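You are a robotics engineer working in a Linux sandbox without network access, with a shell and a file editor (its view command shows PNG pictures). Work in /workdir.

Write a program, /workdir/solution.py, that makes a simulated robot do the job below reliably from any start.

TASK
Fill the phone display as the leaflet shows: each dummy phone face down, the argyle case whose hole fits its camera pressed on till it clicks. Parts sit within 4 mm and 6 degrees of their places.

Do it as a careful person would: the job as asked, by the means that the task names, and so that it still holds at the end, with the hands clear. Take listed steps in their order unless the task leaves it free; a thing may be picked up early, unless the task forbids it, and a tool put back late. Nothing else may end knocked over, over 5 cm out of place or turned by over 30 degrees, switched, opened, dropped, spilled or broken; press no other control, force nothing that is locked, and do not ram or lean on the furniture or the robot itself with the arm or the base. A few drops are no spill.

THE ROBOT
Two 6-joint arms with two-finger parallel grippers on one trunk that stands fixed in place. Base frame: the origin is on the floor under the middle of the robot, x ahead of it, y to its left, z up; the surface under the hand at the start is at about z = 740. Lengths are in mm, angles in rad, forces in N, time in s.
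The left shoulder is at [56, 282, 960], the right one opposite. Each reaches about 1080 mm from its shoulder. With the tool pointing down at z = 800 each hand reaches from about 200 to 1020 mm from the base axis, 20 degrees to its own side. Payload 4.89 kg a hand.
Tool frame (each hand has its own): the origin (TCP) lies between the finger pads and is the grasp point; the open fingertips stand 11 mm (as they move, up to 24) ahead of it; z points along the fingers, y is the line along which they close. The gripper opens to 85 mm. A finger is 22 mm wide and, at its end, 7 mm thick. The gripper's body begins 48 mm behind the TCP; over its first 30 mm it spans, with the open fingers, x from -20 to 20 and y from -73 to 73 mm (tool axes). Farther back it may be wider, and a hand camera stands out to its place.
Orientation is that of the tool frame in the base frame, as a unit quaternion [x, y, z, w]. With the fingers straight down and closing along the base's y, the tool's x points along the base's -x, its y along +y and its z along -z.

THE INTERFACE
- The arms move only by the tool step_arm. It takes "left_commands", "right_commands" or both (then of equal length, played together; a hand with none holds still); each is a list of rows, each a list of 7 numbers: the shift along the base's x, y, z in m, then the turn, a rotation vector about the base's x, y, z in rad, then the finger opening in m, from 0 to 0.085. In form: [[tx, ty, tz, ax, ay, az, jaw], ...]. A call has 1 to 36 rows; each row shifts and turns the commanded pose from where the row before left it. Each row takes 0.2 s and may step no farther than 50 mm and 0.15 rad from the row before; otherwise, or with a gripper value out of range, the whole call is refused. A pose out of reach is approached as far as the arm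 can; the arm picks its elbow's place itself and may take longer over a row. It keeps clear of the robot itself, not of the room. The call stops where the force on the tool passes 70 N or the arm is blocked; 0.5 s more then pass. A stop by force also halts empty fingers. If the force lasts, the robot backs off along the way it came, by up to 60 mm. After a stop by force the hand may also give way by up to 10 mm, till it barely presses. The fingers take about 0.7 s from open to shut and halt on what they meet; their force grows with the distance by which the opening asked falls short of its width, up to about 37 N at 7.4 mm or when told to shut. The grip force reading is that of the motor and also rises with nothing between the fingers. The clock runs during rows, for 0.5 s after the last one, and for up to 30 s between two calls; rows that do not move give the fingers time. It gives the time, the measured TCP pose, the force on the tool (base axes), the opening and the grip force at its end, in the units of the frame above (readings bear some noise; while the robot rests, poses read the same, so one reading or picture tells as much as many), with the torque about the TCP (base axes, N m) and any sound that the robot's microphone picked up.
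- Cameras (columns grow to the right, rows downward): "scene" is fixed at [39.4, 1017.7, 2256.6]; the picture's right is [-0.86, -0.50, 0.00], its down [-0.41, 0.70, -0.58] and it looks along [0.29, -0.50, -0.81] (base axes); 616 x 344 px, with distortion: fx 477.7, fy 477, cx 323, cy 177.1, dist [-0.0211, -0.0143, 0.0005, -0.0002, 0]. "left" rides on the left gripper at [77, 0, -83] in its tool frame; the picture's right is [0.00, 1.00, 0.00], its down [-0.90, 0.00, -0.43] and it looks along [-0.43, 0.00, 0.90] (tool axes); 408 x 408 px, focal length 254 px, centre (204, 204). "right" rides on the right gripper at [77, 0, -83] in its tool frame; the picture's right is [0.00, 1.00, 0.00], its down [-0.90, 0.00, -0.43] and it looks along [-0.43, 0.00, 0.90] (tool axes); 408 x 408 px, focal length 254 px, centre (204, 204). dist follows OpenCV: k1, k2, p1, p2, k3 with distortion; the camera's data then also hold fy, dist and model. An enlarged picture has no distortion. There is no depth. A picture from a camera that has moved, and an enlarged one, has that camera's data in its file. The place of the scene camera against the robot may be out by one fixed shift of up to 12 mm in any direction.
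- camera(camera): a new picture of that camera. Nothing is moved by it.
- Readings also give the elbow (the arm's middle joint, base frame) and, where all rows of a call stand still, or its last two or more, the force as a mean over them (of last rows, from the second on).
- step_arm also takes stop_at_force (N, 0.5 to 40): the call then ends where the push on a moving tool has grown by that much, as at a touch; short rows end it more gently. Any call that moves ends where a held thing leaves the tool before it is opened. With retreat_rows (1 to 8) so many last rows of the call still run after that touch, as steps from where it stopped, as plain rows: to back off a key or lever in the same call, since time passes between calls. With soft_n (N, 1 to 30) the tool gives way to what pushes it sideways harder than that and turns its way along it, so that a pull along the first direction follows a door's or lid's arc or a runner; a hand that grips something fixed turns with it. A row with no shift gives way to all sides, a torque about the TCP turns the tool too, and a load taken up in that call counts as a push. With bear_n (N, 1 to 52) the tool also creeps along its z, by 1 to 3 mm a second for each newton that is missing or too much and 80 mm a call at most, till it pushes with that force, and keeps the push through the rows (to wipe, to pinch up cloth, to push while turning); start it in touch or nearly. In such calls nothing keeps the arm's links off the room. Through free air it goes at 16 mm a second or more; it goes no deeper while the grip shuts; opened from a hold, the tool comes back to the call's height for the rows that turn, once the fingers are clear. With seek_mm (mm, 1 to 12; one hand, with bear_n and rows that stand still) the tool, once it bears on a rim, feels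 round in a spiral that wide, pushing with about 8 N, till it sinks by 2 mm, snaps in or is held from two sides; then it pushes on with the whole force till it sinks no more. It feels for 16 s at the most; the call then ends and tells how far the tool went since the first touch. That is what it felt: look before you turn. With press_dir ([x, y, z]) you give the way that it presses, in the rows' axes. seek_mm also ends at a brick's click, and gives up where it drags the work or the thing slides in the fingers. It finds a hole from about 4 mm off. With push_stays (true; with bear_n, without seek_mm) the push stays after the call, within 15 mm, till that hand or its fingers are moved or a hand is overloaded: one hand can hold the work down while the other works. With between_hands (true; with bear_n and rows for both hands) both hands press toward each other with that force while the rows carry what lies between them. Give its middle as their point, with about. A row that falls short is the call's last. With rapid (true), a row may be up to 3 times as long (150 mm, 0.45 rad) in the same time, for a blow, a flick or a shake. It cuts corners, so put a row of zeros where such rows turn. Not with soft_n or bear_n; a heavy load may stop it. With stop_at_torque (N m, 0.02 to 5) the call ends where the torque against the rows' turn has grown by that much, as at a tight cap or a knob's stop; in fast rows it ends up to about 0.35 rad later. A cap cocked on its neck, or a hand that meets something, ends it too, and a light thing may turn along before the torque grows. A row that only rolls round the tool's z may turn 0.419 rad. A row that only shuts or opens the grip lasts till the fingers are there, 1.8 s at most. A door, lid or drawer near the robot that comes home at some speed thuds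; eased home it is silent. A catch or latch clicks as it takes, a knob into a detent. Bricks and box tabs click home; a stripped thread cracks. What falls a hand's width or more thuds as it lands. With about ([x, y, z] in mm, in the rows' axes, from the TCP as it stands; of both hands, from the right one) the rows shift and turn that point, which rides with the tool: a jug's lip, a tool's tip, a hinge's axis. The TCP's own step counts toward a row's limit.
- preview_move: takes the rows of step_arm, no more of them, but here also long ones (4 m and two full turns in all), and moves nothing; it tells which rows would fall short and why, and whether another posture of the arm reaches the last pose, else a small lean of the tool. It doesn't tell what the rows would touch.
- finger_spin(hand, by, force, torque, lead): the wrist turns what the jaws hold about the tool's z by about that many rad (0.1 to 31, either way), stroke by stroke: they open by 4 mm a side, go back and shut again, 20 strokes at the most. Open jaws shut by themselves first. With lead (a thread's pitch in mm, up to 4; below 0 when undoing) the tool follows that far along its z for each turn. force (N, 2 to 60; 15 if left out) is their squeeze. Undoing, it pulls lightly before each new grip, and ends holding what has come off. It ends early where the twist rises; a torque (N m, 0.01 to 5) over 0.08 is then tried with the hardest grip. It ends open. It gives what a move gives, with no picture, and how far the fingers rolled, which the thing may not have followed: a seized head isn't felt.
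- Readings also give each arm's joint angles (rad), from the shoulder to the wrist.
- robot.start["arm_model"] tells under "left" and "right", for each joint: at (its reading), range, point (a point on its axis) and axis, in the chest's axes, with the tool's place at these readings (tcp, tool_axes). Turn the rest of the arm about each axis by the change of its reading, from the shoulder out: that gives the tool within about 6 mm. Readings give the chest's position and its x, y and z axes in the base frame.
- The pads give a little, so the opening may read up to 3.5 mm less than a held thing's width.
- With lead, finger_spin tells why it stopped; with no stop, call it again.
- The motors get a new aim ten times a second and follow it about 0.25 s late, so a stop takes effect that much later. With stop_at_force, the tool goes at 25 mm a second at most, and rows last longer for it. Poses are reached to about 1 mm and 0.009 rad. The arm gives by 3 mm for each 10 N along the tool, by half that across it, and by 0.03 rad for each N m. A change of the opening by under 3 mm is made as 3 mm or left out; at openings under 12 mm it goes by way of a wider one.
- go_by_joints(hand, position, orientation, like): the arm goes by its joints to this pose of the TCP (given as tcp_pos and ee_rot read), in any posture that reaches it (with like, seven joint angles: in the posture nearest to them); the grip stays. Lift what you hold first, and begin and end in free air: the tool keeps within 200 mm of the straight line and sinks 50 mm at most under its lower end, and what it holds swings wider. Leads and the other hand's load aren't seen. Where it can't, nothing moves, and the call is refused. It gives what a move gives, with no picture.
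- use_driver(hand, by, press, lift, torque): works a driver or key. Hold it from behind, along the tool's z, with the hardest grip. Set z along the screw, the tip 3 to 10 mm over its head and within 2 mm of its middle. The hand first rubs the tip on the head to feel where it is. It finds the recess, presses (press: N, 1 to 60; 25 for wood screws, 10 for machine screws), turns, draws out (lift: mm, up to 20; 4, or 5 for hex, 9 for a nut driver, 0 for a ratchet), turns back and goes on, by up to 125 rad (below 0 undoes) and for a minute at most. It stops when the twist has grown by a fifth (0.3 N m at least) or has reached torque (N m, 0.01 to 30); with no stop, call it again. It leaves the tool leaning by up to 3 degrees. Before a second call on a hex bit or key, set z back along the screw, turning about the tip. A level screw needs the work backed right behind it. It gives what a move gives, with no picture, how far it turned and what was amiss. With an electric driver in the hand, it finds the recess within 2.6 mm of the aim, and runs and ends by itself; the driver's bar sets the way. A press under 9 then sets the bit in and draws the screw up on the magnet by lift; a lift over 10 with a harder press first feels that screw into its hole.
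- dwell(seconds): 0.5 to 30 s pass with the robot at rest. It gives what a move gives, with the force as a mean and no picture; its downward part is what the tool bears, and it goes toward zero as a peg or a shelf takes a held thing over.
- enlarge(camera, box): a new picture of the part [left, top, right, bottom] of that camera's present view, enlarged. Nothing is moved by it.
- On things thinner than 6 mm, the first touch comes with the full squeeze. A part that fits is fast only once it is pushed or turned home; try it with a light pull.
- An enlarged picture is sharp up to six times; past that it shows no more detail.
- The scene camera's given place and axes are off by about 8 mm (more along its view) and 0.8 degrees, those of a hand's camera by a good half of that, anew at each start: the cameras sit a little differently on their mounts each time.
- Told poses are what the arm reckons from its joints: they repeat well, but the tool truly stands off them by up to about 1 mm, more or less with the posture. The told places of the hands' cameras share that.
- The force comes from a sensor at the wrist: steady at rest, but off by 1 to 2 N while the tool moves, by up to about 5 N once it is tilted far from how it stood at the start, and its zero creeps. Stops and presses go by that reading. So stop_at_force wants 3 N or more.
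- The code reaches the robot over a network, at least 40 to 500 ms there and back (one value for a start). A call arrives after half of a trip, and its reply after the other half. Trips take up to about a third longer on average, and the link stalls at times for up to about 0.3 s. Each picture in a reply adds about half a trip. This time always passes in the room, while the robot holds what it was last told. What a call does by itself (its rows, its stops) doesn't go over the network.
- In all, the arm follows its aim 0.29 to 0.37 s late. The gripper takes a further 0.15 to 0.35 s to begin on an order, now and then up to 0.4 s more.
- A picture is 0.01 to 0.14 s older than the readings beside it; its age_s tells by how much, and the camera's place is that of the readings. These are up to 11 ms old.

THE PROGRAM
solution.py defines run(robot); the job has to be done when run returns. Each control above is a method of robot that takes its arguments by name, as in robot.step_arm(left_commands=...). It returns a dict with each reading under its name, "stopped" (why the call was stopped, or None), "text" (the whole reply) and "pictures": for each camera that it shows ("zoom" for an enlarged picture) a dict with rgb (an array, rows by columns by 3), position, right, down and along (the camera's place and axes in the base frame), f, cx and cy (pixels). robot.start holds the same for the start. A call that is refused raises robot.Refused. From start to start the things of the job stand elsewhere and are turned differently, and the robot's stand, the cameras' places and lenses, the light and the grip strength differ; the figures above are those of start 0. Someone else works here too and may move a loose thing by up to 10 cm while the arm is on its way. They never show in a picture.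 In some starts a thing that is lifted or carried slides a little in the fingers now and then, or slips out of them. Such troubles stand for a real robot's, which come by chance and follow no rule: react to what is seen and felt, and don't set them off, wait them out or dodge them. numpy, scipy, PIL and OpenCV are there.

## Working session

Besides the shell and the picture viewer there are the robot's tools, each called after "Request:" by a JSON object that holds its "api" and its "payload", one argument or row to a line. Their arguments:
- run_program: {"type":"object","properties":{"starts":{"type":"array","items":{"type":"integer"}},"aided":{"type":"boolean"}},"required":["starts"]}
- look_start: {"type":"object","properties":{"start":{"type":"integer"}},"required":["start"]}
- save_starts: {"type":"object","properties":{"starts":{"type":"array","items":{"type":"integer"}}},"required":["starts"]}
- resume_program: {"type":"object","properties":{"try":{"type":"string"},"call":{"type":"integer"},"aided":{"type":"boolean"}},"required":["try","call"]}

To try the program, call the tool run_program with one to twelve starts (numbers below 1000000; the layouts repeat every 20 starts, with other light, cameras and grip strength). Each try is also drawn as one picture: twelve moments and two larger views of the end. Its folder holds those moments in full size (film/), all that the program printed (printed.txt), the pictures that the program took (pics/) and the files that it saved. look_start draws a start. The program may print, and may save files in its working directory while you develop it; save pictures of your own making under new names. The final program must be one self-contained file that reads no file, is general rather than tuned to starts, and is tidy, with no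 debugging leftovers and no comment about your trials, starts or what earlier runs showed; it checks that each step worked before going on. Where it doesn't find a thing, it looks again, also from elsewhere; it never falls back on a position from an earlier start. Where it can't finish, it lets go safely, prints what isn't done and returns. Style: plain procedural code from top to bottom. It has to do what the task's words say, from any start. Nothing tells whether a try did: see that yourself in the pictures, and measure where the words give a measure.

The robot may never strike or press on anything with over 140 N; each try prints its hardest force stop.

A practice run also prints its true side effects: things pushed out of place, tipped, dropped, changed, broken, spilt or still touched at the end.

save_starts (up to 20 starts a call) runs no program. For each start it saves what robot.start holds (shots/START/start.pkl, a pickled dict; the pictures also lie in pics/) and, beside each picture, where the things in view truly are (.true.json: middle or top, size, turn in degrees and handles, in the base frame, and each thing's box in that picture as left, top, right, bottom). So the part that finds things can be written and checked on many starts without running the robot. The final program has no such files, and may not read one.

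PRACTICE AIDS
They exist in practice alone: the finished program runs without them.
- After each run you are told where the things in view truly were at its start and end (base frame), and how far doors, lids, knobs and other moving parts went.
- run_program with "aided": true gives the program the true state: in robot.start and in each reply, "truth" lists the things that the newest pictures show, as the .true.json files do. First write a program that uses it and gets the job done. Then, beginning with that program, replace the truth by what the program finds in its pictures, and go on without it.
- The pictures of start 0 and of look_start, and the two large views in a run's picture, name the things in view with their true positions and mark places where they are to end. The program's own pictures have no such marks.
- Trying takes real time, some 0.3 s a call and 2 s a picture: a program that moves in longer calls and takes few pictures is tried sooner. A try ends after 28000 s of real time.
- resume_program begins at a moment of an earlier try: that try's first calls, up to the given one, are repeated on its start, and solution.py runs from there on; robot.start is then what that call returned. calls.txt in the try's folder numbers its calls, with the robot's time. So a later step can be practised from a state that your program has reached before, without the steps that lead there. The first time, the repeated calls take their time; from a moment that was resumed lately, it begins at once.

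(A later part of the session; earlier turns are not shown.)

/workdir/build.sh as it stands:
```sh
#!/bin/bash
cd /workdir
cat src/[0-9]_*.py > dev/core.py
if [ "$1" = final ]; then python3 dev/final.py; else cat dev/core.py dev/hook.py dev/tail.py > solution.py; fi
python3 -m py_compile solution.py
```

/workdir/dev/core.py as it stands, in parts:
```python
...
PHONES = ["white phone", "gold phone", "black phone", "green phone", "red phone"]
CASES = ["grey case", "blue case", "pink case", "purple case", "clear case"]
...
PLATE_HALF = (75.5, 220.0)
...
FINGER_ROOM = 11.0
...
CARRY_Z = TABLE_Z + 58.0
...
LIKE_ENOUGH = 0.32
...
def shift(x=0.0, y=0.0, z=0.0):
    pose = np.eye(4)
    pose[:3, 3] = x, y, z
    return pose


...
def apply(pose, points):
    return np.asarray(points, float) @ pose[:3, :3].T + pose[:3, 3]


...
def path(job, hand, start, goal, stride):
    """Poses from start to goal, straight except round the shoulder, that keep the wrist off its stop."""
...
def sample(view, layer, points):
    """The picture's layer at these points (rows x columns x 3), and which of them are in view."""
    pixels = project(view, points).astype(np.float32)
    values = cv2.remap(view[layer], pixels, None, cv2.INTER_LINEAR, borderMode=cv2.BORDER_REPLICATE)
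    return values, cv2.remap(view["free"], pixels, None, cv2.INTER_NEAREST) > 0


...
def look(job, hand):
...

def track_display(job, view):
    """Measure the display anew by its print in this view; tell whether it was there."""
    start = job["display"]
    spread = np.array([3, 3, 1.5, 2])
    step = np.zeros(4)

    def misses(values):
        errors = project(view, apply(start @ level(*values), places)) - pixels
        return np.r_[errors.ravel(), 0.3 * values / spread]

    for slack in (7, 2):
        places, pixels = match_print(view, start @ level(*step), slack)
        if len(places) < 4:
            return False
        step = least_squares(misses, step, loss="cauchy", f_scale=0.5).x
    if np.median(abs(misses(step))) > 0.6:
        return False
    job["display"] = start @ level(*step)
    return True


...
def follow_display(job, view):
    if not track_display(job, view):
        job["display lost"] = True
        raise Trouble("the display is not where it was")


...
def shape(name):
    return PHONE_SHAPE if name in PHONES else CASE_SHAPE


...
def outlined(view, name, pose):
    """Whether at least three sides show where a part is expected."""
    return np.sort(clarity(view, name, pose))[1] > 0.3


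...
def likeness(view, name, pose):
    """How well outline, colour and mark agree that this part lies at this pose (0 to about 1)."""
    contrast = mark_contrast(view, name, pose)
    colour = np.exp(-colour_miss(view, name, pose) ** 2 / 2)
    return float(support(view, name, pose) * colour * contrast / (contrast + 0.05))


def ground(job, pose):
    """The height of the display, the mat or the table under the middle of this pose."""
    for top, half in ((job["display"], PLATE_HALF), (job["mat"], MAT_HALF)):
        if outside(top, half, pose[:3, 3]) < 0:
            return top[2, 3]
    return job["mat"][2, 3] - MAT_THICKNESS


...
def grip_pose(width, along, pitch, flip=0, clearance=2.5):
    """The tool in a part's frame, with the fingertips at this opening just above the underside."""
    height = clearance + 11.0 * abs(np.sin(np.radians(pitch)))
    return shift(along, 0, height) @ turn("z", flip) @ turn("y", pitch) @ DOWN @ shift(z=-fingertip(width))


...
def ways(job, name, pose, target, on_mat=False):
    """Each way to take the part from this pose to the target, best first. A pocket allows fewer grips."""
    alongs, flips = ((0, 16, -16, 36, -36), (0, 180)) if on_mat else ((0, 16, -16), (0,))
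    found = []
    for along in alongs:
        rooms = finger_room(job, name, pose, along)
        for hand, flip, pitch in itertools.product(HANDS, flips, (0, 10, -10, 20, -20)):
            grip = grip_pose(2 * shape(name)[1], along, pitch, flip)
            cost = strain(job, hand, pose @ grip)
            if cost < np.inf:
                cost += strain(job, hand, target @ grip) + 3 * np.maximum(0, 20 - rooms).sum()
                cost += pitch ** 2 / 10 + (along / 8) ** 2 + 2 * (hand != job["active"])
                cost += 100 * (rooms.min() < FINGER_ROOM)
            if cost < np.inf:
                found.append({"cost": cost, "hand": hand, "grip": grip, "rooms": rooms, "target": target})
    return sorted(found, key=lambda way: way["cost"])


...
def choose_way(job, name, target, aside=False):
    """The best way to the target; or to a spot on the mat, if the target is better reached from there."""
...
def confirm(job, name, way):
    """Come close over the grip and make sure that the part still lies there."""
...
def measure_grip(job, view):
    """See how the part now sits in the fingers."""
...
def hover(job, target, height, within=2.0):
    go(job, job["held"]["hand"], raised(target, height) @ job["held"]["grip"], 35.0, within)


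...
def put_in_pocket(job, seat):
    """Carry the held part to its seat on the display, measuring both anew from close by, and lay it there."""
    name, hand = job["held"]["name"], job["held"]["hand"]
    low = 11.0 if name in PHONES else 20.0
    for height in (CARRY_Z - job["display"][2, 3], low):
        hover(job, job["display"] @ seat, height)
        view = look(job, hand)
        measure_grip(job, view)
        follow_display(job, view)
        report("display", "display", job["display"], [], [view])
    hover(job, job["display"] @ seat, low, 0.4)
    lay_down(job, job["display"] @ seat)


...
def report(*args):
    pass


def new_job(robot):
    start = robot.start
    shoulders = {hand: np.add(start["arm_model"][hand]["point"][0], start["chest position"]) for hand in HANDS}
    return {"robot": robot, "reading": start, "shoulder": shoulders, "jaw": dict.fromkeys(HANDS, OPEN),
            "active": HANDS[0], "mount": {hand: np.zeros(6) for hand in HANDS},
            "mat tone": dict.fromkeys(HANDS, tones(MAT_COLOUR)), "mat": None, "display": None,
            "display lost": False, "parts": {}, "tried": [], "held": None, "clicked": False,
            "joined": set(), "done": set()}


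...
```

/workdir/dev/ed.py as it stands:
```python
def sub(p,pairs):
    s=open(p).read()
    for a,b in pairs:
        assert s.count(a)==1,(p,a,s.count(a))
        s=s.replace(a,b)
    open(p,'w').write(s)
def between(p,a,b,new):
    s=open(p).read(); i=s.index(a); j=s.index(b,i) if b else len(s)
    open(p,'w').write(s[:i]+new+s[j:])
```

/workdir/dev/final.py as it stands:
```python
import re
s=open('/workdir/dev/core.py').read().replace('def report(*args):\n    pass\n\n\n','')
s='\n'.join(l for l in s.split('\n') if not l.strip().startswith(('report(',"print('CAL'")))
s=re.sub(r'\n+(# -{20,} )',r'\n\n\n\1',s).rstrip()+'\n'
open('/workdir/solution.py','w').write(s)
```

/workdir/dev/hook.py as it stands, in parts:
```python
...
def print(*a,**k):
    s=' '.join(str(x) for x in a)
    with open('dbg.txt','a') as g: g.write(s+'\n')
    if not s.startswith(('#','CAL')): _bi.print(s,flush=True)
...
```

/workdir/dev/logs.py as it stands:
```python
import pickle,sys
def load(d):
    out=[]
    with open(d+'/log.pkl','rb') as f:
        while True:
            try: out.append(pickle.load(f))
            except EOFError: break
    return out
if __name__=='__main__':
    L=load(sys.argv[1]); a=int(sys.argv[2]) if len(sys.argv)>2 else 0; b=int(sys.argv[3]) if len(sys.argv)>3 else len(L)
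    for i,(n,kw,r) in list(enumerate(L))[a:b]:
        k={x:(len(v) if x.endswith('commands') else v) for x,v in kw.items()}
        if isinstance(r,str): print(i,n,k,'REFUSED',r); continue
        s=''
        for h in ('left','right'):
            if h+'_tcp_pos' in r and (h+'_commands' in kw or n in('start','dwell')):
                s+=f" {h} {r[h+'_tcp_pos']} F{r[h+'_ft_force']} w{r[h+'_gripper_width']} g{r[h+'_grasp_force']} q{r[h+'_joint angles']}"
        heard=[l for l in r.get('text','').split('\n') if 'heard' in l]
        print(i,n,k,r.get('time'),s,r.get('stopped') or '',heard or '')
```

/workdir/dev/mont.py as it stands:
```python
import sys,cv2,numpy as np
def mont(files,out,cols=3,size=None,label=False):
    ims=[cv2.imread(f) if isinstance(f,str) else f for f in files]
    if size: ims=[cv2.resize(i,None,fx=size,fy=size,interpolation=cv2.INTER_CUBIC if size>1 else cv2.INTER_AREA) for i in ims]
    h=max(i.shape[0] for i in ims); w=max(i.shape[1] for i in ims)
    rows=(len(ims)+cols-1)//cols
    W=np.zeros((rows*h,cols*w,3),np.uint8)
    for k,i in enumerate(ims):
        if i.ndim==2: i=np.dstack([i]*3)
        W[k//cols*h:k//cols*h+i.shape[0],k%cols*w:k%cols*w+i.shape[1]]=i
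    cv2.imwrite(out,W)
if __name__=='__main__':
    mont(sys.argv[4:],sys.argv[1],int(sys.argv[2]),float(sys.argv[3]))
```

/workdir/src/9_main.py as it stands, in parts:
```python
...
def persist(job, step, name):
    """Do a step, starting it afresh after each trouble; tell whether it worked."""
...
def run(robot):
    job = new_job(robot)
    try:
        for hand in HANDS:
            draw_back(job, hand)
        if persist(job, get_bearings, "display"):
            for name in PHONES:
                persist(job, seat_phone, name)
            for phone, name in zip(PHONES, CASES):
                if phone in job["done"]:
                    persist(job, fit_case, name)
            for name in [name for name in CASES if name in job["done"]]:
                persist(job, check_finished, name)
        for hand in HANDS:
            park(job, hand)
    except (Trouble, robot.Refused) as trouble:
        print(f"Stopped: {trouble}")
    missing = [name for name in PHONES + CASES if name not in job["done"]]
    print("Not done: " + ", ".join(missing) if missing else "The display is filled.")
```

```bash
cd /workdir && D=runs/032_start187294; cat $D/printed.txt; python - <<'E'
import json,glob,numpy as np
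for f in sorted(glob.glob('/workdir/runs/032_start187294/pics/*.json')):
    j=json.load(open(f)); n=int(f.split('/')[-1][:3])
    if 'right' in f and n>250: print(f.split('/')[-1][:-5],np.round(j['position']),np.round(j['along'],2),end=' | ')
E
```

```text
blue case: the right arm was stopped: stopped in row 19 (right hand): the held thing left the tool; the commanded pose is now the measured one
blue case: it does not lie as it did
blue case: a finger met something on the way down
blue case: a finger met something on the way down
The display is filled.
252_right [ 328. -208.  904.] [ 0.42  0.03 -0.9 ] | 255_right [504. 186. 904.] [ 0.43  0.   -0.9 ] | 257_right [505. 185. 885.] [ 0.43  0.   -0.91] | 266_right [561. 185. 930.] [ 0.21  0.   -0.98] | 277_right [561.  99. 929.] [ 0.21  0.   -0.98] | 282_right [ 431. -405.  951.] [ 0.2  -0.   -0.98] | 284_right [ 434. -335.  950.] [ 0.21  0.   -0.98] | 286_right [ 431. -476.  950.] [ 0.21 -0.   -0.98] | 290_right [ 468. -474.  898.] [-0.2   0.38 -0.9 ] | 297_right [ 468. -474.  904.] [-0.2   0.38 -0.9 ] | 304_right [581. 100. 952.] [ 0.21 -0.   -0.98] | 306_right [596. 144. 959.] [ 0.21 -0.   -0.98] | 308_right [597.   4. 960.] [ 0.21  0.   -0.98] | 313_right [628.  43. 913.] [-0.37  0.3  -0.88] | 318_right [593.  74. 969.] [ 0.21  0.   -0.98] | 320_right [573. 150. 961.] [ 0.21  0.   -0.98] | 322_right [574.   9. 961.] [ 0.21 -0.   -0.98] | 327_right [626.  44. 914.] [-0.37  0.3  -0.88] | 335_right [571.  78. 967.] [ 0.21 -0.   -0.98] | 337_right [568. 150. 960.] [ 0.21 -0.   -0.98] | 339_right [568.   9. 960.] [ 0.21  0.   -0.98] | 344_right [489.  66. 910.] [ 0.49  0.16 -0.86] | 355_right [574.  93. 972.] [ 0.2   0.   -0.98] | 357_right [576. 171. 957.] [ 0.21  0.   -0.98] | 360_right [578.  30. 958.] [ 0.21  0.   -0.98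] | 364_right [502. 101. 909.] [ 0.43 -0.01 -0.9 ] | 378_right [ 435. -385. 1138.] [ 0.21 -0.   -0.98] | 380_right [ 435. -116. 1140.] [ 0.2   0.   -0.98] | 383_right [584.  80. 958.] [ 0.21 -0.   -0.98] | 385_right [575. 153. 964.] [ 0.21  0.   -0.98] | 387_right [574.  12. 963.] [ 0.21  0.   -0.98] | 392_right [484.  82. 913.] [ 0.46  0.09 -0.88] | 398_right [485.  84. 902.] [ 0.46  0.09 -0.88] | 406_right [561. 100. 928.] [ 0.21  0.   -0.98] | 411_right [ 572. -286.  955.] [ 0.21 -0.   -0.98] | 413_right [ 571. -216.  949.] [ 0.21  0.   -0.98] | 415_right [ 570. -356.  950.] [ 0.21  0.   -0.98] | 419_right [ 493. -284.  899.] [ 0.43 -0.01 -0.9 ] | 425_right [ 493. -284.  904.] [ 0.43 -0.01 -0.9 ] | 427_right [505. 103. 904.] [ 0.43 -0.   -0.9 ] | 429_right [507. 102. 885.] [ 0.42 -0.01 -0.91] | 439_right [561. 101. 930.] [ 0.21 -0.   -0.98] | 449_right [561.  15. 930.] [ 0.21 -0.   -0.98] | 453_right [404. -31. 951.] [ 0.21 -0.   -0.98] | 455_right [404.  38. 951.] [ 0.21  0.01 -0.98] | 457_right [ 404. -101.  951.] [ 0.21 -0.   -0.98] | 462_right [328. -28. 899.] [ 0.43 -0.02 -0.9 ] | 468_right [328. -28. 904.] [ 0.43 -0.02 -0.9 ] | 470_right [504.  15. 903.] [ 0.43 -0.   -0.9 ] | 472_right [504.  15. 884.] [ 0.43 -0.   -0.9 ] | 481_right [561.  15. 929.] [ 0.21  0.   -0.98] | 492_right [561. -70. 930.] [ 0.21  0.   -0.98] | 496_right [ 405. -289.  951.] [ 0.21 -0.   -0.98] | 498_right [ 405. -218.  951.] [ 0.2   0.   -0.98] | 500_right [ 403. -359.  951.] [ 0.21 -0.   -0.98] | 504_right [ 327. -287.  900.] [ 0.43 -0.01 -0.9 ] | 511_right [ 328. -287.  904.] [ 0.43 -0.01 -0.9 ] | 514_right [503. -70. 904.] [ 0.43  0.   -0.9 ] | 516_right [504. -69. 885.] [ 0.43 -0.   -0.9 ] | 523_right [560. -70. 929.] [ 0.22 -0.   -0.98] | 533_right [ 561. -155.  929.] [ 0.21  0.   -0.98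] | 537_right [ 405. -119.  952.] [ 0.21 -0.   -0.98] | 539_right [405. -46. 951.] [ 0.21 -0.   -0.98] | 542_right [ 404. -189.  951.] [ 0.21  0.01 -0.98] | 546_right [ 327. -120.  898.] [ 0.43  0.02 -0.9 ] | 552_right [ 327. -120.  903.] [ 0.43  0.02 -0.9 ] | 554_right [ 503. -155.  904.] [ 0.43  0.   -0.9 ] | 556_right [ 505. -156.  885.] [ 0.42  0.01 -0.91] | 565_right [ 562. -155.  930.] [ 0.2   0.   -0.98] | 576_right [561. 185. 929.] [ 0.21  0.   -0.98] | 578_right [562. 101. 929.] [ 0.21 -0.   -0.98] | 580_right [562.  15. 929.] [ 0.2   0.01 -0.98] | 582_right [561. -70. 928.] [ 0.21 -0.   -0.98] | 584_right [ 561. -155.  929.] [ 0.21  0.   -0.98] | 
```

```bash
cd /workdir && P=runs/032_start187294/pics; python dev/mont.py /tmp/m.png 4 0.9 $P/304_right.png $P/313_right.png $P/318_right.png $P/327_right.png $P/335_right.png $P/344_right.png $P/355_right.png $P/364_right.png $P/380_right.png $P/383_right.png $P/392_right.png $P/406_right.png
```

```text
(no output)
```

View /tmp/m.png

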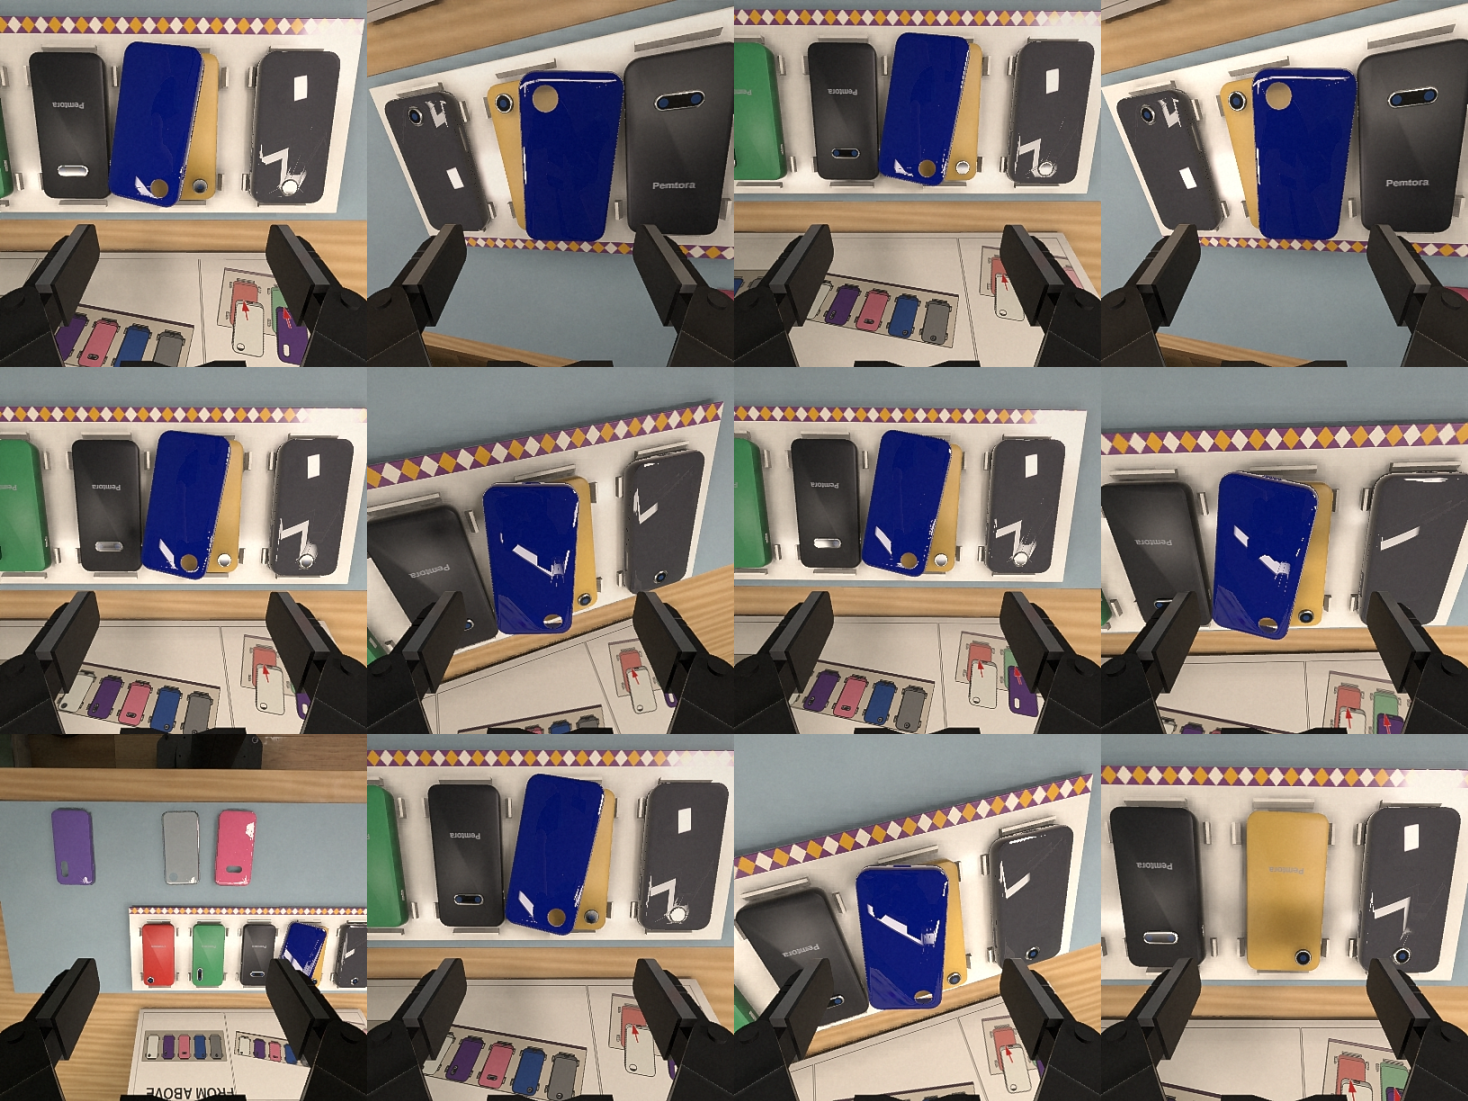

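```bash
cd /workdir && cp -r src dev/src_v2 && sed -n 1,20p src/7_handling.py && sed -n 172,200p src/7_handling.py && cat dev/inject.py | head -60
```

```text
# ---------------------------------------------------------------- handling

def inspect(job, name, hand):
    """Look at the part from above and from both sides, and note its exact pose."""
    for height in (190.0, 215.0, 170.0):
        views = [look_at(job, apply(job["parts"][name], [0, 0, 12.0]), height, hand)]
        note_parts(job, views)
        guess = job["parts"][name]
        views += [look_at(job, apply(guess, [0, 0, 12.0]) + [0, side, 0], height, hand) for side in (70.0, -70.0)]
        pose = orient(views, name, locate(job, views, name, guess))
        report("inspect", name, pose, [likeness(view, name, pose) for view in views], views, inverse(pose) @ guess)
        if np.median([likeness(view, name, pose) for view in views]) > 0.8 * LIKE_ENOUGH:
            job["parts"][name] = pose
            return
        search(job, name)
    raise Trouble("it could not be made out")


def confirm(job, name, way):

def bring(job, name, seat, aside=False):
    """Take the part to its seat on the display, by way of a spot on the mat if need be."""
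    for _ in range(4):
        if name in job["parts"] and failures(job, name, job["parts"][name]) >= 2:
            del job["parts"][name]
        if name not in job["parts"]:
            search(job, name)
        job["tried"].append((name, job["parts"][name]))
        target = job["display"] @ seat
        inspect(job, name, choose_way(job, name, target, aside)["hand"])
        way = choose_way(job, name, target, aside)
        confirm(job, name, way)
        report("way", name, way["target"], [way["cost"], way["hand"], way["rooms"], way["target"] is target], [], way["grip"])
        if way["rooms"].min() < FINGER_ROOM:
            slide_clear(job, name, way["rooms"])
            continue
        grasp(job, name, way)
        measure_grip(job, look(job, way["hand"]))
        job["tried"].clear()
        if way["target"] is target:
            put_in_pocket(job, seat)
            return
        put_on(job, way["target"])
        if aside:
            return
    raise Trouble("no arm got it to the display")




# ======== fault injection ========
_FAULTS=set(FAULTS)
_pip=put_in_pocket
def _once(k):
    if k in _FAULTS:
        _FAULTS.remove(k); print('INJECT',k); return True
def put_in_pocket(job,seat):
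    name=job['held']['name']; D=job['display']
    def stray(p):
        put_on(job,p); raise Trouble('injected')
    if name=='gold phone' and _once('flush display'): stray(D@pocket(0)@shift(-8,-57,4))
    if name=='black phone' and _once('flush mat'): stray(level(*apply(job['parts']['red phone'],[0,-57,0])[:2],job['mat'][2,3],heading(job['parts']['red phone'])))
    if name=='grey case' and _once('flush mat case'): stray(level(*apply(job['parts']['purple case'],[6,61,0])[:2],job['mat'][2,3],heading(job['parts']['purple case'])))
    if name=='green phone' and _once('phone off'): return _pip(job,seat@shift(5,5))
    if name=='grey case' and _once('case off'): return _pip(job,seat@shift(7,0))
    if name=='blue case' and _once('case half'): return _pip(job,seat@shift(-2.5,3)@turn('z',2))
    if name=='purple case' and _once('flush case'): stray(D@pocket(2)@shift(-20,-60,12))
    if name=='clear case' and _once('wood'):
        put_on(job,job['mat']@shift(-90,-500,-8)@turn('z',20)); job['parts']['clear case']=job['mat']@shift(-90,-420,0); raise Trouble('injected')
    if name=='pink case' and _once('lost'): job['display']=job['display']@shift(20,25)
    return _pip(job,seat)
_press=press
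def press(job,name):
    _press(job,name)
    if name=='pink case' and _once('deaf'): job['clicked']=False

_grasp=grasp
def grasp(job,name,way):
    if name=='pink case' and _once('absent'): job['parts'][name]=job['parts'][name]@shift(0,97)
    _grasp(job,name,way)
```

```bash
cd /workdir && python - <<'E'
import sys; sys.path.insert(0,'dev')
from ed import sub
sub('src/7_handling.py',[
('''        if np.median([likeness(view, name, pose) for view in views]) > 0.8 * LIKE_ENOUGH:
''','''        if plain_to_see(views, name, pose):
'''),
('''    low = 11.0 if name in PHONES else 20.0
    for height in (CARRY_Z - job["display"][2, 3], low):
        hover(job, job["display"] @ seat, height)
        view = look(job, hand)
        measure_grip(job, view)
        follow_display(job, view)
        report("display", "display", job["display"], [], [view])
    hover(job, job["display"] @ seat, low, 0.4)
''','''    for back in (0.0, 20.0, 40.0):
        hover(job, job["display"] @ shift(-back) @ seat, CARRY_Z - job["display"][2, 3])
        view = look(job, hand)
        if shows_band(job, view):
            break
    measure_grip(job, view)
    follow_display(job, view)
    report("display", "display", job["display"], [back], [view])
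    low = 11.0 if name in PHONES else 20.0
    hover(job, job["display"] @ seat, low)
    view = look(job, hand)
    measure_grip(job, view)
    if shows_band(job, view):
        follow_display(job, view)
        report("display", "display", job["display"], [], [view])
    hover(job, job["display"] @ seat, low, 0.4)
'''),
('''        way = choose_way(job, name, target, aside)
        confirm(job, name, way)
''','''        way = choose_way(job, name, target, aside)
        job["grips used"].append(way["kind"])
        confirm(job, name, way)
''')])
sub('src/4_display.py',[
('''def track_display(job, view):''','''def shows_band(job, view):
    """Whether enough of the argyle band is in the picture, in its full width, to measure the display by."""
    rim = apply(job["display"], [[(-PLATE_HALF[0] - 3.0, y, 0.0) for y in range(-195, 196, 15)]])
    return sample(view, "smooth", rim)[1].sum() >= 6


def track_display(job, view):''')])
sub('src/5_parts.py',[
('''def ground(job, pose):''','''def plain_to_see(views, name, pose):
    """Whether two views show the part whole. As a glossy side may mirror the ground, one will do if all outline it."""
    whole = sum(likeness(view, name, pose) > 0.8 * LIKE_ENOUGH for view in views)
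    return whole >= (1 if all(outlined(view, name, pose) for view in views) else 2)


def ground(job, pose):''')])
sub('src/6_plans.py',[
('''    """Each way to take the part from this pose to the target, best first. A pocket allows fewer grips."""
''','''    """Each way to take the part from this pose to the target, best first.

    A pocket allows fewer grips than the mat. A grip that was used twice in vain gives way to others.
    """
'''),
('''            grip = grip_pose(2 * shape(name)[1], along, pitch, flip)
''','''            kind, grip = (hand, flip, along, pitch), grip_pose(2 * shape(name)[1], along, pitch, flip)
'''),
('''                cost += 100 * (rooms.min() < FINGER_ROOM)
            if cost < np.inf:
                found.append({"cost": cost, "hand": hand, "grip": grip, "rooms": rooms, "target": target})
''','''                cost += 100 * (rooms.min() < FINGER_ROOM) + 12 * (job["grips used"].count(kind) // 2)
            if cost < np.inf:
                found.append({"cost": cost, "kind": kind, "hand": hand, "grip": grip, "rooms": rooms, "target": target})
''')])
sub('src/9_main.py',[
('''"tried": [], "held": None, "clicked": False,
            "joined"''','''"tried": [], "grips used": [], "held": None, "clicked": False,
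            "joined"'''),
('''    job["tried"].clear()
    for _ in range(8):''','''    job["tried"], job["grips used"] = [], []
    for _ in range(10):''')])
E
cat > dev/inject_grips.py <<'E'


# ======== forced unusual grips ========
_ways=ways
_ODD=[(16,-20),(16,-10),(16,0),(16,10),(16,20),(-16,-20),(-16,-10),(-16,0),(-16,10),(-16,20),(0,-20),(0,-10),(0,10),(0,20)]
def ways(job,name,pose,target,on_mat=False):
    k=int(abs(job['robot'].start['left_tcp_pos'][0])*10)
    want=_ODD[((PHONES+CASES).index(name)*3+k)%14]
    found=_ways(job,name,pose,target,on_mat)
    for w in found:
        if w['kind'][2:]==want and not on_mat and job['grips used'].count(w['kind'])<2: w['cost']-=60
    return sorted(found,key=lambda w:w['cost'])
E
./build.sh && cat dev/core.py dev/hook.py dev/inject_grips.py dev/tail.py > solution.py && python -m py_compile solution.py && awk 'length>120' dev/core.py | grep -v report
```

```text
(no output)
```

Request:
{"api": "run_program", "payload": {
  "starts": [175973,243899,5,10],
  "aided": true
}}

```text
start 175973: the program ran to its end; ended at 732 s after 427 calls; force stops 0; side effects: none; picture: runs/034_start175973/film.png
truly, at the start (base frame, mm): white dummy phone middle [303.0, 297.0, 755.0], turned -87.0 degrees; gold dummy phone middle [332.0, 610.0, 754.0], turned -3.0 degrees; black dummy phone middle [303.0, 211.0, 755.0], turned -92.0 degrees; green dummy phone middle [303.0, 469.0, 755.0], turned -93.0 degrees; red dummy phone middle [328.0, 373.0, 755.0], turned -88.0 degrees; small grey argyle case middle [303.0, -53.0, 754.0], turned -87.0 degrees; small blue argyle case middle [242.0, -284.0, 752.0], turned -87.0 degrees; small pink argyle case middle [303.0, 119.0, 754.0], turned -92.0 degrees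; small purple argyle case middle [303.0, -139.0, 754.0], turned -91.0 degrees; small clear argyle case middle [303.0, 33.0, 754.0], turned -88.0 degrees; leaflet middle [690.0, 165.0, 873.0], turned -90.0 degrees; phone display middle [473.0, 165.0, 755.0], turned -90.0 degrees; blue polishing cloth middle [659.0, 674.0, 758.0], its own corners [[599.0, 747.0, 749.0], [637.0, 665.0, 741.0], [646.0, 619.0, 744.0], [712.0, 754.0, 741.0]], 26% lying open; phone work mat middle [395.0, 165.0, 744.0], turned -90.0 degrees
truly, at the end (base frame, mm): white dummy phone middle [480.0, 335.0, 764.0], turned -90.0 degrees; gold dummy phone middle [480.0, 250.0, 764.0], turned -90.0 degrees; black dummy phone middle [480.0, 165.0, 764.0], turned -90.0 degrees; green dummy phone middle [480.0, 80.0, 764.0], turned -90.0 degrees; red dummy phone middle [480.0, -5.0, 764.0], turned -90.0 degrees; small grey argyle case middle [480.0, 335.0, 764.0], turned -90.0 degrees; small blue argyle case middle [480.0, 250.0, 764.0], turned -90.0 degrees; small pink argyle case middle [480.0, 165.0, 764.0], turned -90.0 degrees; small purple argyle case middle [480.0, 80.0, 764.0], turned -90.0 degrees; small clear argyle case middle [480.0, -5.0, 764.0], turned -90.0 degrees
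The display is filled.
CPU 71.2

start 243899: the program ran to its end; ended at 743 s after 444 calls; force stops 0; side effects: none; picture: runs/034_start243899/film.png
truly, at the start (base frame, mm): white dummy phone middle [603.0, 247.0, 755.0], turned -87.0 degrees; gold dummy phone middle [594.0, 619.0, 747.0], turned -54.0 degrees; black dummy phone middle [603.0, 161.0, 755.0], turned -92.0 degrees; green dummy phone middle [603.0, 419.0, 755.0], turned -93.0 degrees; red dummy phone middle [603.0, 333.0, 755.0], turned -89.0 degrees; small grey argyle case middle [603.0, -103.0, 754.0], turned -87.0 degrees; small blue argyle case middle [569.0, -316.0, 754.0], turned -6.0 degrees; small pink argyle case middle [603.0, 69.0, 754.0], turned -92.0 degrees; small purple argyle case middle [692.0, -254.0, 754.0], turned -66.0 degrees; small clear argyle case middle [603.0, -17.0, 754.0], turned -88.0 degrees; phone work mat middle [695.0, 115.0, 744.0], turned -90.0 degrees; phone display middle [773.0, 115.0, 755.0], turned -90.0 degrees
truly, at the end (base frame, mm): black dummy phone middle [780.0, 116.0, 764.0], turned -90.0 degrees; green dummy phone middle [781.0, 30.0, 764.0], turned -90.0 degrees; red dummy phone middle [780.0, -55.0, 764.0], turned -90.0 degrees; small grey argyle case middle [781.0, 285.0, 764.0], turned -90.0 degrees; small blue argyle case middle [780.0, 200.0, 764.0], turned -90.0 degrees; small pink argyle case middle [780.0, 116.0, 764.0], turned -90.0 degrees; small purple argyle case middle [781.0, 30.0, 764.0], turned -90.0 degrees; small clear argyle case middle [780.0, -55.0, 764.0], turned -90.0 degrees
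green phone: it could not be made out in the fingers
The display is filled.
CPU 74.1

start 5: the program ran to its end; ended at 629 s after 419 calls; force stops 0; side effects: none; picture: runs/034_start5/film.png
truly, at the start (base frame, mm): white dummy phone middle [303.0, 197.0, 755.0], turned -87.0 degrees; gold dummy phone middle [388.0, 484.0, 755.0], turned -151.0 degrees; black dummy phone middle [303.0, 111.0, 755.0], turned -92.0 degrees; green dummy phone middle [265.0, 371.0, 755.0], turned 98.0 degrees; red dummy phone middle [303.0, 283.0, 755.0], turned -89.0 degrees; small grey argyle case middle [303.0, -153.0, 754.0], turned -87.0 degrees; small blue argyle case middle [331.0, -380.0, 754.0], turned -167.0 degrees; small pink argyle case middle [303.0, 19.0, 754.0], turned -92.0 degrees; small purple argyle case middle [303.0, -239.0, 754.0], turned -91.0 degrees; small clear argyle case middle [248.0, -61.0, 754.0], turned -98.0 degrees; leaflet middle [690.0, 65.0, 873.0], turned -90.0 degrees; phone display middle [473.0, 65.0, 755.0], turned -90.0 degrees; blue polishing cloth middle [659.0, 574.0, 758.0], its own corners [[599.0, 647.0, 749.0], [637.0, 565.0, 741.0], [646.0, 519.0, 744.0], [712.0, 654.0, 741.0]], 26% lying open; phone work mat middle [395.0, 65.0, 744.0], turned -90.0 degrees
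truly, at the end (base frame, mm): black dummy phone middle [480.0, 65.0, 764.0], turned -90.0 degrees; green dummy phone middle [480.0, -20.0, 764.0], turned -90.0 degrees; red dummy phone middle [480.0, -106.0, 764.0], turned -90.0 degrees; small grey argyle case middle [481.0, 235.0, 764.0], turned -90.0 degrees; small blue argyle case middle [480.0, 150.0, 764.0], turned -90.0 degrees; small pink argyle case middle [480.0, 65.0, 764.0], turned -90.0 degrees; small purple argyle case middle [480.0, -20.0, 764.0], turned -90.0 degrees; small clear argyle case middle [480.0, -106.0, 764.0], turned -90.0 degrees
The display is filled.
CPU 69.4

start 10: the program ran to its end; ended at 654 s after 429 calls; force stops 0; side effects: none; picture: runs/034_start10/film.png
truly, at the start (base frame, mm): white dummy phone middle [353.0, 97.0, 755.0], turned -87.0 degrees; gold dummy phone middle [319.0, 400.0, 755.0], turned 169.0 degrees; black dummy phone middle [353.0, 11.0, 755.0], turned -92.0 degrees; green dummy phone middle [353.0, 269.0, 755.0], turned -93.0 degrees; red dummy phone middle [353.0, 183.0, 755.0], turned -89.0 degrees; small grey argyle case middle [353.0, -253.0, 754.0], turned -87.0 degrees; small blue argyle case middle [377.0, -473.0, 754.0], turned 121.0 degrees; small pink argyle case middle [353.0, -81.0, 754.0], turned -92.0 degrees; small purple argyle case middle [353.0, -339.0, 754.0], turned -91.0 degrees; small clear argyle case middle [353.0, -167.0, 754.0], turned -88.0 degrees; phone display middle [523.0, -35.0, 755.0], turned -90.0 degrees; phone work mat middle [445.0, -35.0, 744.0], turned -90.0 degrees; leaflet middle [789.0, -23.0, 873.0], turned -93.0 degrees; purple t-shirt middle [768.0, -618.0, 784.0], its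 own corners (two of the hem, then the upper outer ends) [[862.0, -610.0, 743.0], [758.0, -637.0, 742.0], [849.0, -489.0, 752.0], [837.0, -677.0, 741.0]], the middle of its top edge [658.0, -586.0, 744.0], 12% lying open
truly, at the end (base frame, mm): white dummy phone middle [531.0, 136.0, 764.0], turned -90.0 degrees; gold dummy phone middle [530.0, 50.0, 764.0], turned -90.0 degrees; black dummy phone middle [530.0, -35.0, 764.0], turned -90.0 degrees; green dummy phone middle [531.0, -120.0, 764.0], turned -90.0 degrees; red dummy phone middle [531.0, -205.0, 764.0], turned -90.0 degrees; small grey argyle case middle [531.0, 136.0, 764.0], turned -90.0 degrees; small blue argyle case middle [530.0, 50.0, 764.0], turned -90.0 degrees; small pink argyle case middle [530.0, -35.0, 764.0], turned -90.0 degrees; small purple argyle case middle [531.0, -120.0, 764.0], turned -90.0 degrees; small clear argyle case middle [531.0, -205.0, 764.0], turned -90.0 degrees
pink case: it does not lie as it did
The display is filled.
CPU 73.2
```

```bash
cd /workdir && python dev/summ.py runs/034_start* | cut -c1-210 | grep -v " way "; for d in runs/034_start*; do grep " way " $d/dbg.txt | sed 's/.*rel(\([^)]*\)).* \(left\|right\).*/\1 \2/' | awk '{printf "%s/%s/%s ", $1,$5,substr($7,1,1)}'; echo; grep " display " $d/dbg.txt | awk '{printf "%s ", $NF}'; echo; done; grep -B6 -A3 "made out in" runs/034_start243899/dbg.txt | cut -c1-210
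```

```text
runs/034_start10 inspect[1.2 0.7 1.3 0.2] grip[1.4 0.8 1.7 0.5] pocket[1.7 1.1 1.1 0.5] F5@182 [] snaps 5 []
   ! #293 confirm pink case    (351.7 -80.9 747.8) h-2.4 s0.2 err(11.7 -92.9 0.3) dh3.6 T0 rel(-0.6 0.2 0.0 -0.0 -0.0 -0.3) 0.00 0.00 2.92 0.01
   pink case: it does not lie as it did
runs/034_start175973 inspect[0.5 0.6 1.5 0.5] grip[1.4 1.4 1.6 0.7] pocket[1.5 1.  1.8 0.8] F3@92 [] snaps 5 []

runs/034_start243899 inspect[0.7 0.4 1.4 0.6] grip[64.1  1.3  4.6  1.5] pocket[1.9 0.9 2.  1.2] F3@154 [] snaps 5 []
   ! #156 grip    green phone  (597.6 420.4 802.6) h-0.5 s2.3 err(-64.1 1.3 4.6) dh-1.5 T0 rel(-6.2 0.5 2.1 0.2 2.2 2.1) 0.21 0.08 [0.1  0.05 0.75 0.08]
   slip? #156 grip    green phone  (597.6 420.4 802.6) h-0.5 s2.3 err(-64.1 1.3 4.6) dh-1.5 T0 rel(-6.2 0.5 2.1 0.2 2.2 2.1) 0.21 0.08 [0.1  0.05 0.75 0.08]
   green phone: it could not be made out in the fingers
   ! #412 display display      (770.3 115.7 758.2) h0.7 s0.0 err(-2.7 0.7 0.9) dh0.7 T0 0.00
runs/034_start5 inspect[0.2 0.5 0.9 0.6] grip[1.3 1.4 1.5 0.7] pocket[1.  1.  1.2 0.7] F2@309 [] snaps 5 []
   slip? #260 grip    blue case    (331.1 -379.6 795.8) h-77.3 s11.9 err(0.1 -0.9 -0.8) dh-0.3 T12 rel(0.8 0.1 -2.7 0.9 4.0 0.1) 0.64 0.80 [0.8  0.82 0.83 0.81]
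19.5/-170.0/l -0.0/180.0/r -9.1/-160.0/r 3.5/-170.0/l 12.5/170.0/l 22.6/-160.0/r -16.0/180.0/r -6.6/160.0/r 6.6/-160.0/r 16.0/180.0/r 
0.00 T0 0.00 T0 0.00 T0 0.00 T0 20.00 0.00 T0 0.00 T0 0.00 T0 0.00 T0 0.00 T0 filled. 
-19.5/170.0/r -9.1/-160.0/l 3.5/-170.0/l 3.5/-170.0/l 22.9/-160.0/l -16.0/180.0/l 19.3/-170.0/l 6.6/-160.0/l 16.0/180.0/r -22.6/160.0/r 
0.00 T0 0.00 T0 0.00 T0 0.00 T0 0.00 T0 0.00 T0 0.00 T0 0.00 T0 0.00 0.00 T0 filled. 
-12.5/-170.0/l -3.5/170.0/l 9.1/160.0/l 19.5/-170.0/l 19.5/-170.0/l -19.5/170.0/l -9.4/-160.0/l 3.3/-170.0/l 12.7/170.0/l -0.0/180.0/r -16.0/180.0/r 
0.00 T0 0.00 T0 20.00 0.00 T0 0.00 T0 0.00 T0 0.00 T0 20.00 0.00 T0 0.00 T0 filled. 
12.5/170.0/l 22.9/-160.0/l -16.0/180.0/l -6.9/160.0/l 6.9/-160.0/l 16.0/180.0/r -22.6/160.0/l -12.7/-170.0/l -3.3/170.0/l 9.4/160.0/r 
20.00 0.00 T0 0.00 T0 0.00 T0 0.00 T0 0.00 T0 0.00 T0 0.00 T0 0.00 T0 20.00 filled. 
#133 laid    black phone  (779.5 115.6 756.4) h0.1 s0.4 rel(-0.2 0.5 -1.1 -0.2 0.3 -0.4) 
#138 pocket  black phone  (779.7 115.7 756.3) h0.2 s0.0 err(-0.3 -0.3 -0.7) dh0.2 T0 rel(-0.1 0.9 -1.1 0.0 -0.0 -0.2) 0.65 0.79 0.54 0.84
#146 inspect green phone  (603.1 418.9 747.1) h-2.6 s0.1 err(0.1 -0.1 -0.9) dh0.4 T0 rel(-0.1 -0.0 1.1 -0.2 -0.1 -0.0) 0.60 0.59 0.59
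#150 confirm green phone  (603.0 419.1 747.7) h-2.6 s0.1 err(-0.0 0.1 -0.3) dh0.4 T0 rel(-0.2 0.2 0.6 -0.0 0.0 0.0) 0.58 0.70 0.55 1.29
#150 way     green phone  (780.6 29.9 757.4) h0.5 s0.0 rel(19.5 0.0 24.2 -0.0 -170.0 -0.0) -46.00 left [26. 26.] True
#156 grip    green phone  (597.6 420.4 802.6) h-0.5 s2.3 err(-64.1 1.3 4.6) dh-1.5 T0 rel(-6.2 0.5 2.1 0.2 2.2 2.1) 0.21 0.08 [0.1  0.05 0.75 0.08]
green phone: it could not be made out in the fingers
#159 laid    green phone  (603.6 419.2 750.3) h-2.6 s0.4 rel(0.4 0.3 3.2 -0.3 -0.2 -0.0) 
#170 inspect green phone  (662.2 418.9 747.6) h1.1 s0.0 err(0.2 -0.1 -0.4) dh0.1 T0 rel(0.1 0.4 0.9 -0.2 1.4 0.2) 0.61 0.63 0.58
#174 confirm green phone  (662.0 418.9 747.7) h1.2 s0.1 err(0.0 -0.1 -0.3) dh0.2 T0 rel(-0.2 -0.0 0.1 -0.0 0.1 0.1) 0.60 0.69 0.45 1.36
```

```bash
cd /workdir && python - <<'E'
import sys; sys.path.insert(0,'dev')
from ed import sub
sub('src/9_main.py',[
('    for _ in range(10):','    for _ in range(8):'),
('''            for name in PHONES:
                persist(job, seat_phone, name)
            for phone, name in zip(PHONES, CASES):
                if phone in job["done"]:
''','''            # Each list is gone through twice: a part may be easier to take once its neighbours are gone.
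            for name in PHONES * 2:
                if name not in job["done"]:
                    persist(job, seat_phone, name)
            for phone, name in zip(PHONES * 2, CASES * 2):
                if phone in job["done"] and name not in job["done"]:
''')])
E
./build.sh final && cp solution.py dev/final_v3.py && diff dev/final_v2.py solution.py; awk 'length>120' solution.py; python -m pyflakes solution.py 2>&1 | head
```

```text
525a526,531
> def shows_band(job, view):
>     """Whether enough of the argyle band is in the picture, in its full width, to measure the display by."""
>     rim = apply(job["display"], [[(-PLATE_HALF[0] - 3.0, y, 0.0) for y in range(-195, 196, 15)]])
>     return sample(view, "smooth", rim)[1].sum() >= 6
> 
> 
800a807,812
> def plain_to_see(views, name, pose):
>     """Whether two views show the part whole. As a glossy side may mirror the ground, one will do if all outline it."""
>     whole = sum(likeness(view, name, pose) > 0.8 * LIKE_ENOUGH for view in views)
>     return whole >= (1 if all(outlined(view, name, pose) for view in views) else 2)
> 
> 
920c932,935
<     """Each way to take the part from this pose to the target, best first. A pocket allows fewer grips."""
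---
>     """Each way to take the part from this pose to the target, best first.
> 
>     A pocket allows fewer grips than the mat. A grip that was used twice in vain gives way to others.
>     """
926c941
<             grip = grip_pose(2 * shape(name)[1], along, pitch, flip)
---
>             kind, grip = (hand, flip, along, pitch), grip_pose(2 * shape(name)[1], along, pitch, flip)
931c946
<                 cost += 100 * (rooms.min() < FINGER_ROOM)
---
>                 cost += 100 * (rooms.min() < FINGER_ROOM) + 12 * (job["grips used"].count(kind) // 2)
933c948
<                 found.append({"cost": cost, "hand": hand, "grip": grip, "rooms": rooms, "target": target})
---
>                 found.append({"cost": cost, "kind": kind, "hand": hand, "grip": grip, "rooms": rooms, "target": target})
982c997
<         if np.median([likeness(view, name, pose) for view in views]) > 0.8 * LIKE_ENOUGH:
---
>         if plain_to_see(views, name, pose):
1070,1072c1085,1086
<     low = 11.0 if name in PHONES else 20.0
<     for height in (CARRY_Z - job["display"][2, 3], low):
<         hover(job, job["display"] @ seat, height)
---
>     for back in (0.0, 20.0, 40.0):
>         hover(job, job["display"] @ shift(-back) @ seat, CARRY_Z - job["display"][2, 3])
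1074c1088,1096
<         measure_grip(job, view)
---
>         if shows_band(job, view):
>             break
>     measure_grip(job, view)
>     follow_display(job, view)
>     low = 11.0 if name in PHONES else 20.0
>     hover(job, job["display"] @ seat, low)
>     view = look(job, hand)
>     measure_grip(job, view)
>     if shows_band(job, view):
1147a1170
>         job["grips used"].append(way["kind"])
1193c1216
<             "display lost": False, "parts": {}, "tried": [], "held": None, "clicked": False,
---
>             "display lost": False, "parts": {}, "tried": [], "grips used": [], "held": None, "clicked": False,
1272c1295
<     job["tried"].clear()
---
>     job["tried"], job["grips used"] = [], []
1291,1294c1314,1319
<             for name in PHONES:
<                 persist(job, seat_phone, name)
<             for phone, name in zip(PHONES, CASES):
<                 if phone in job["done"]:
---
>             # Each list is gone through twice: a part may be easier to take once its neighbours are gone.
>             for name in PHONES * 2:
>                 if name not in job["done"]:
>                     persist(job, seat_phone, name)
>             for phone, name in zip(PHONES * 2, CASES * 2):
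>                 if phone in job["done"] and name not in job["done"]:
python3.13: No module named pyflakes
```

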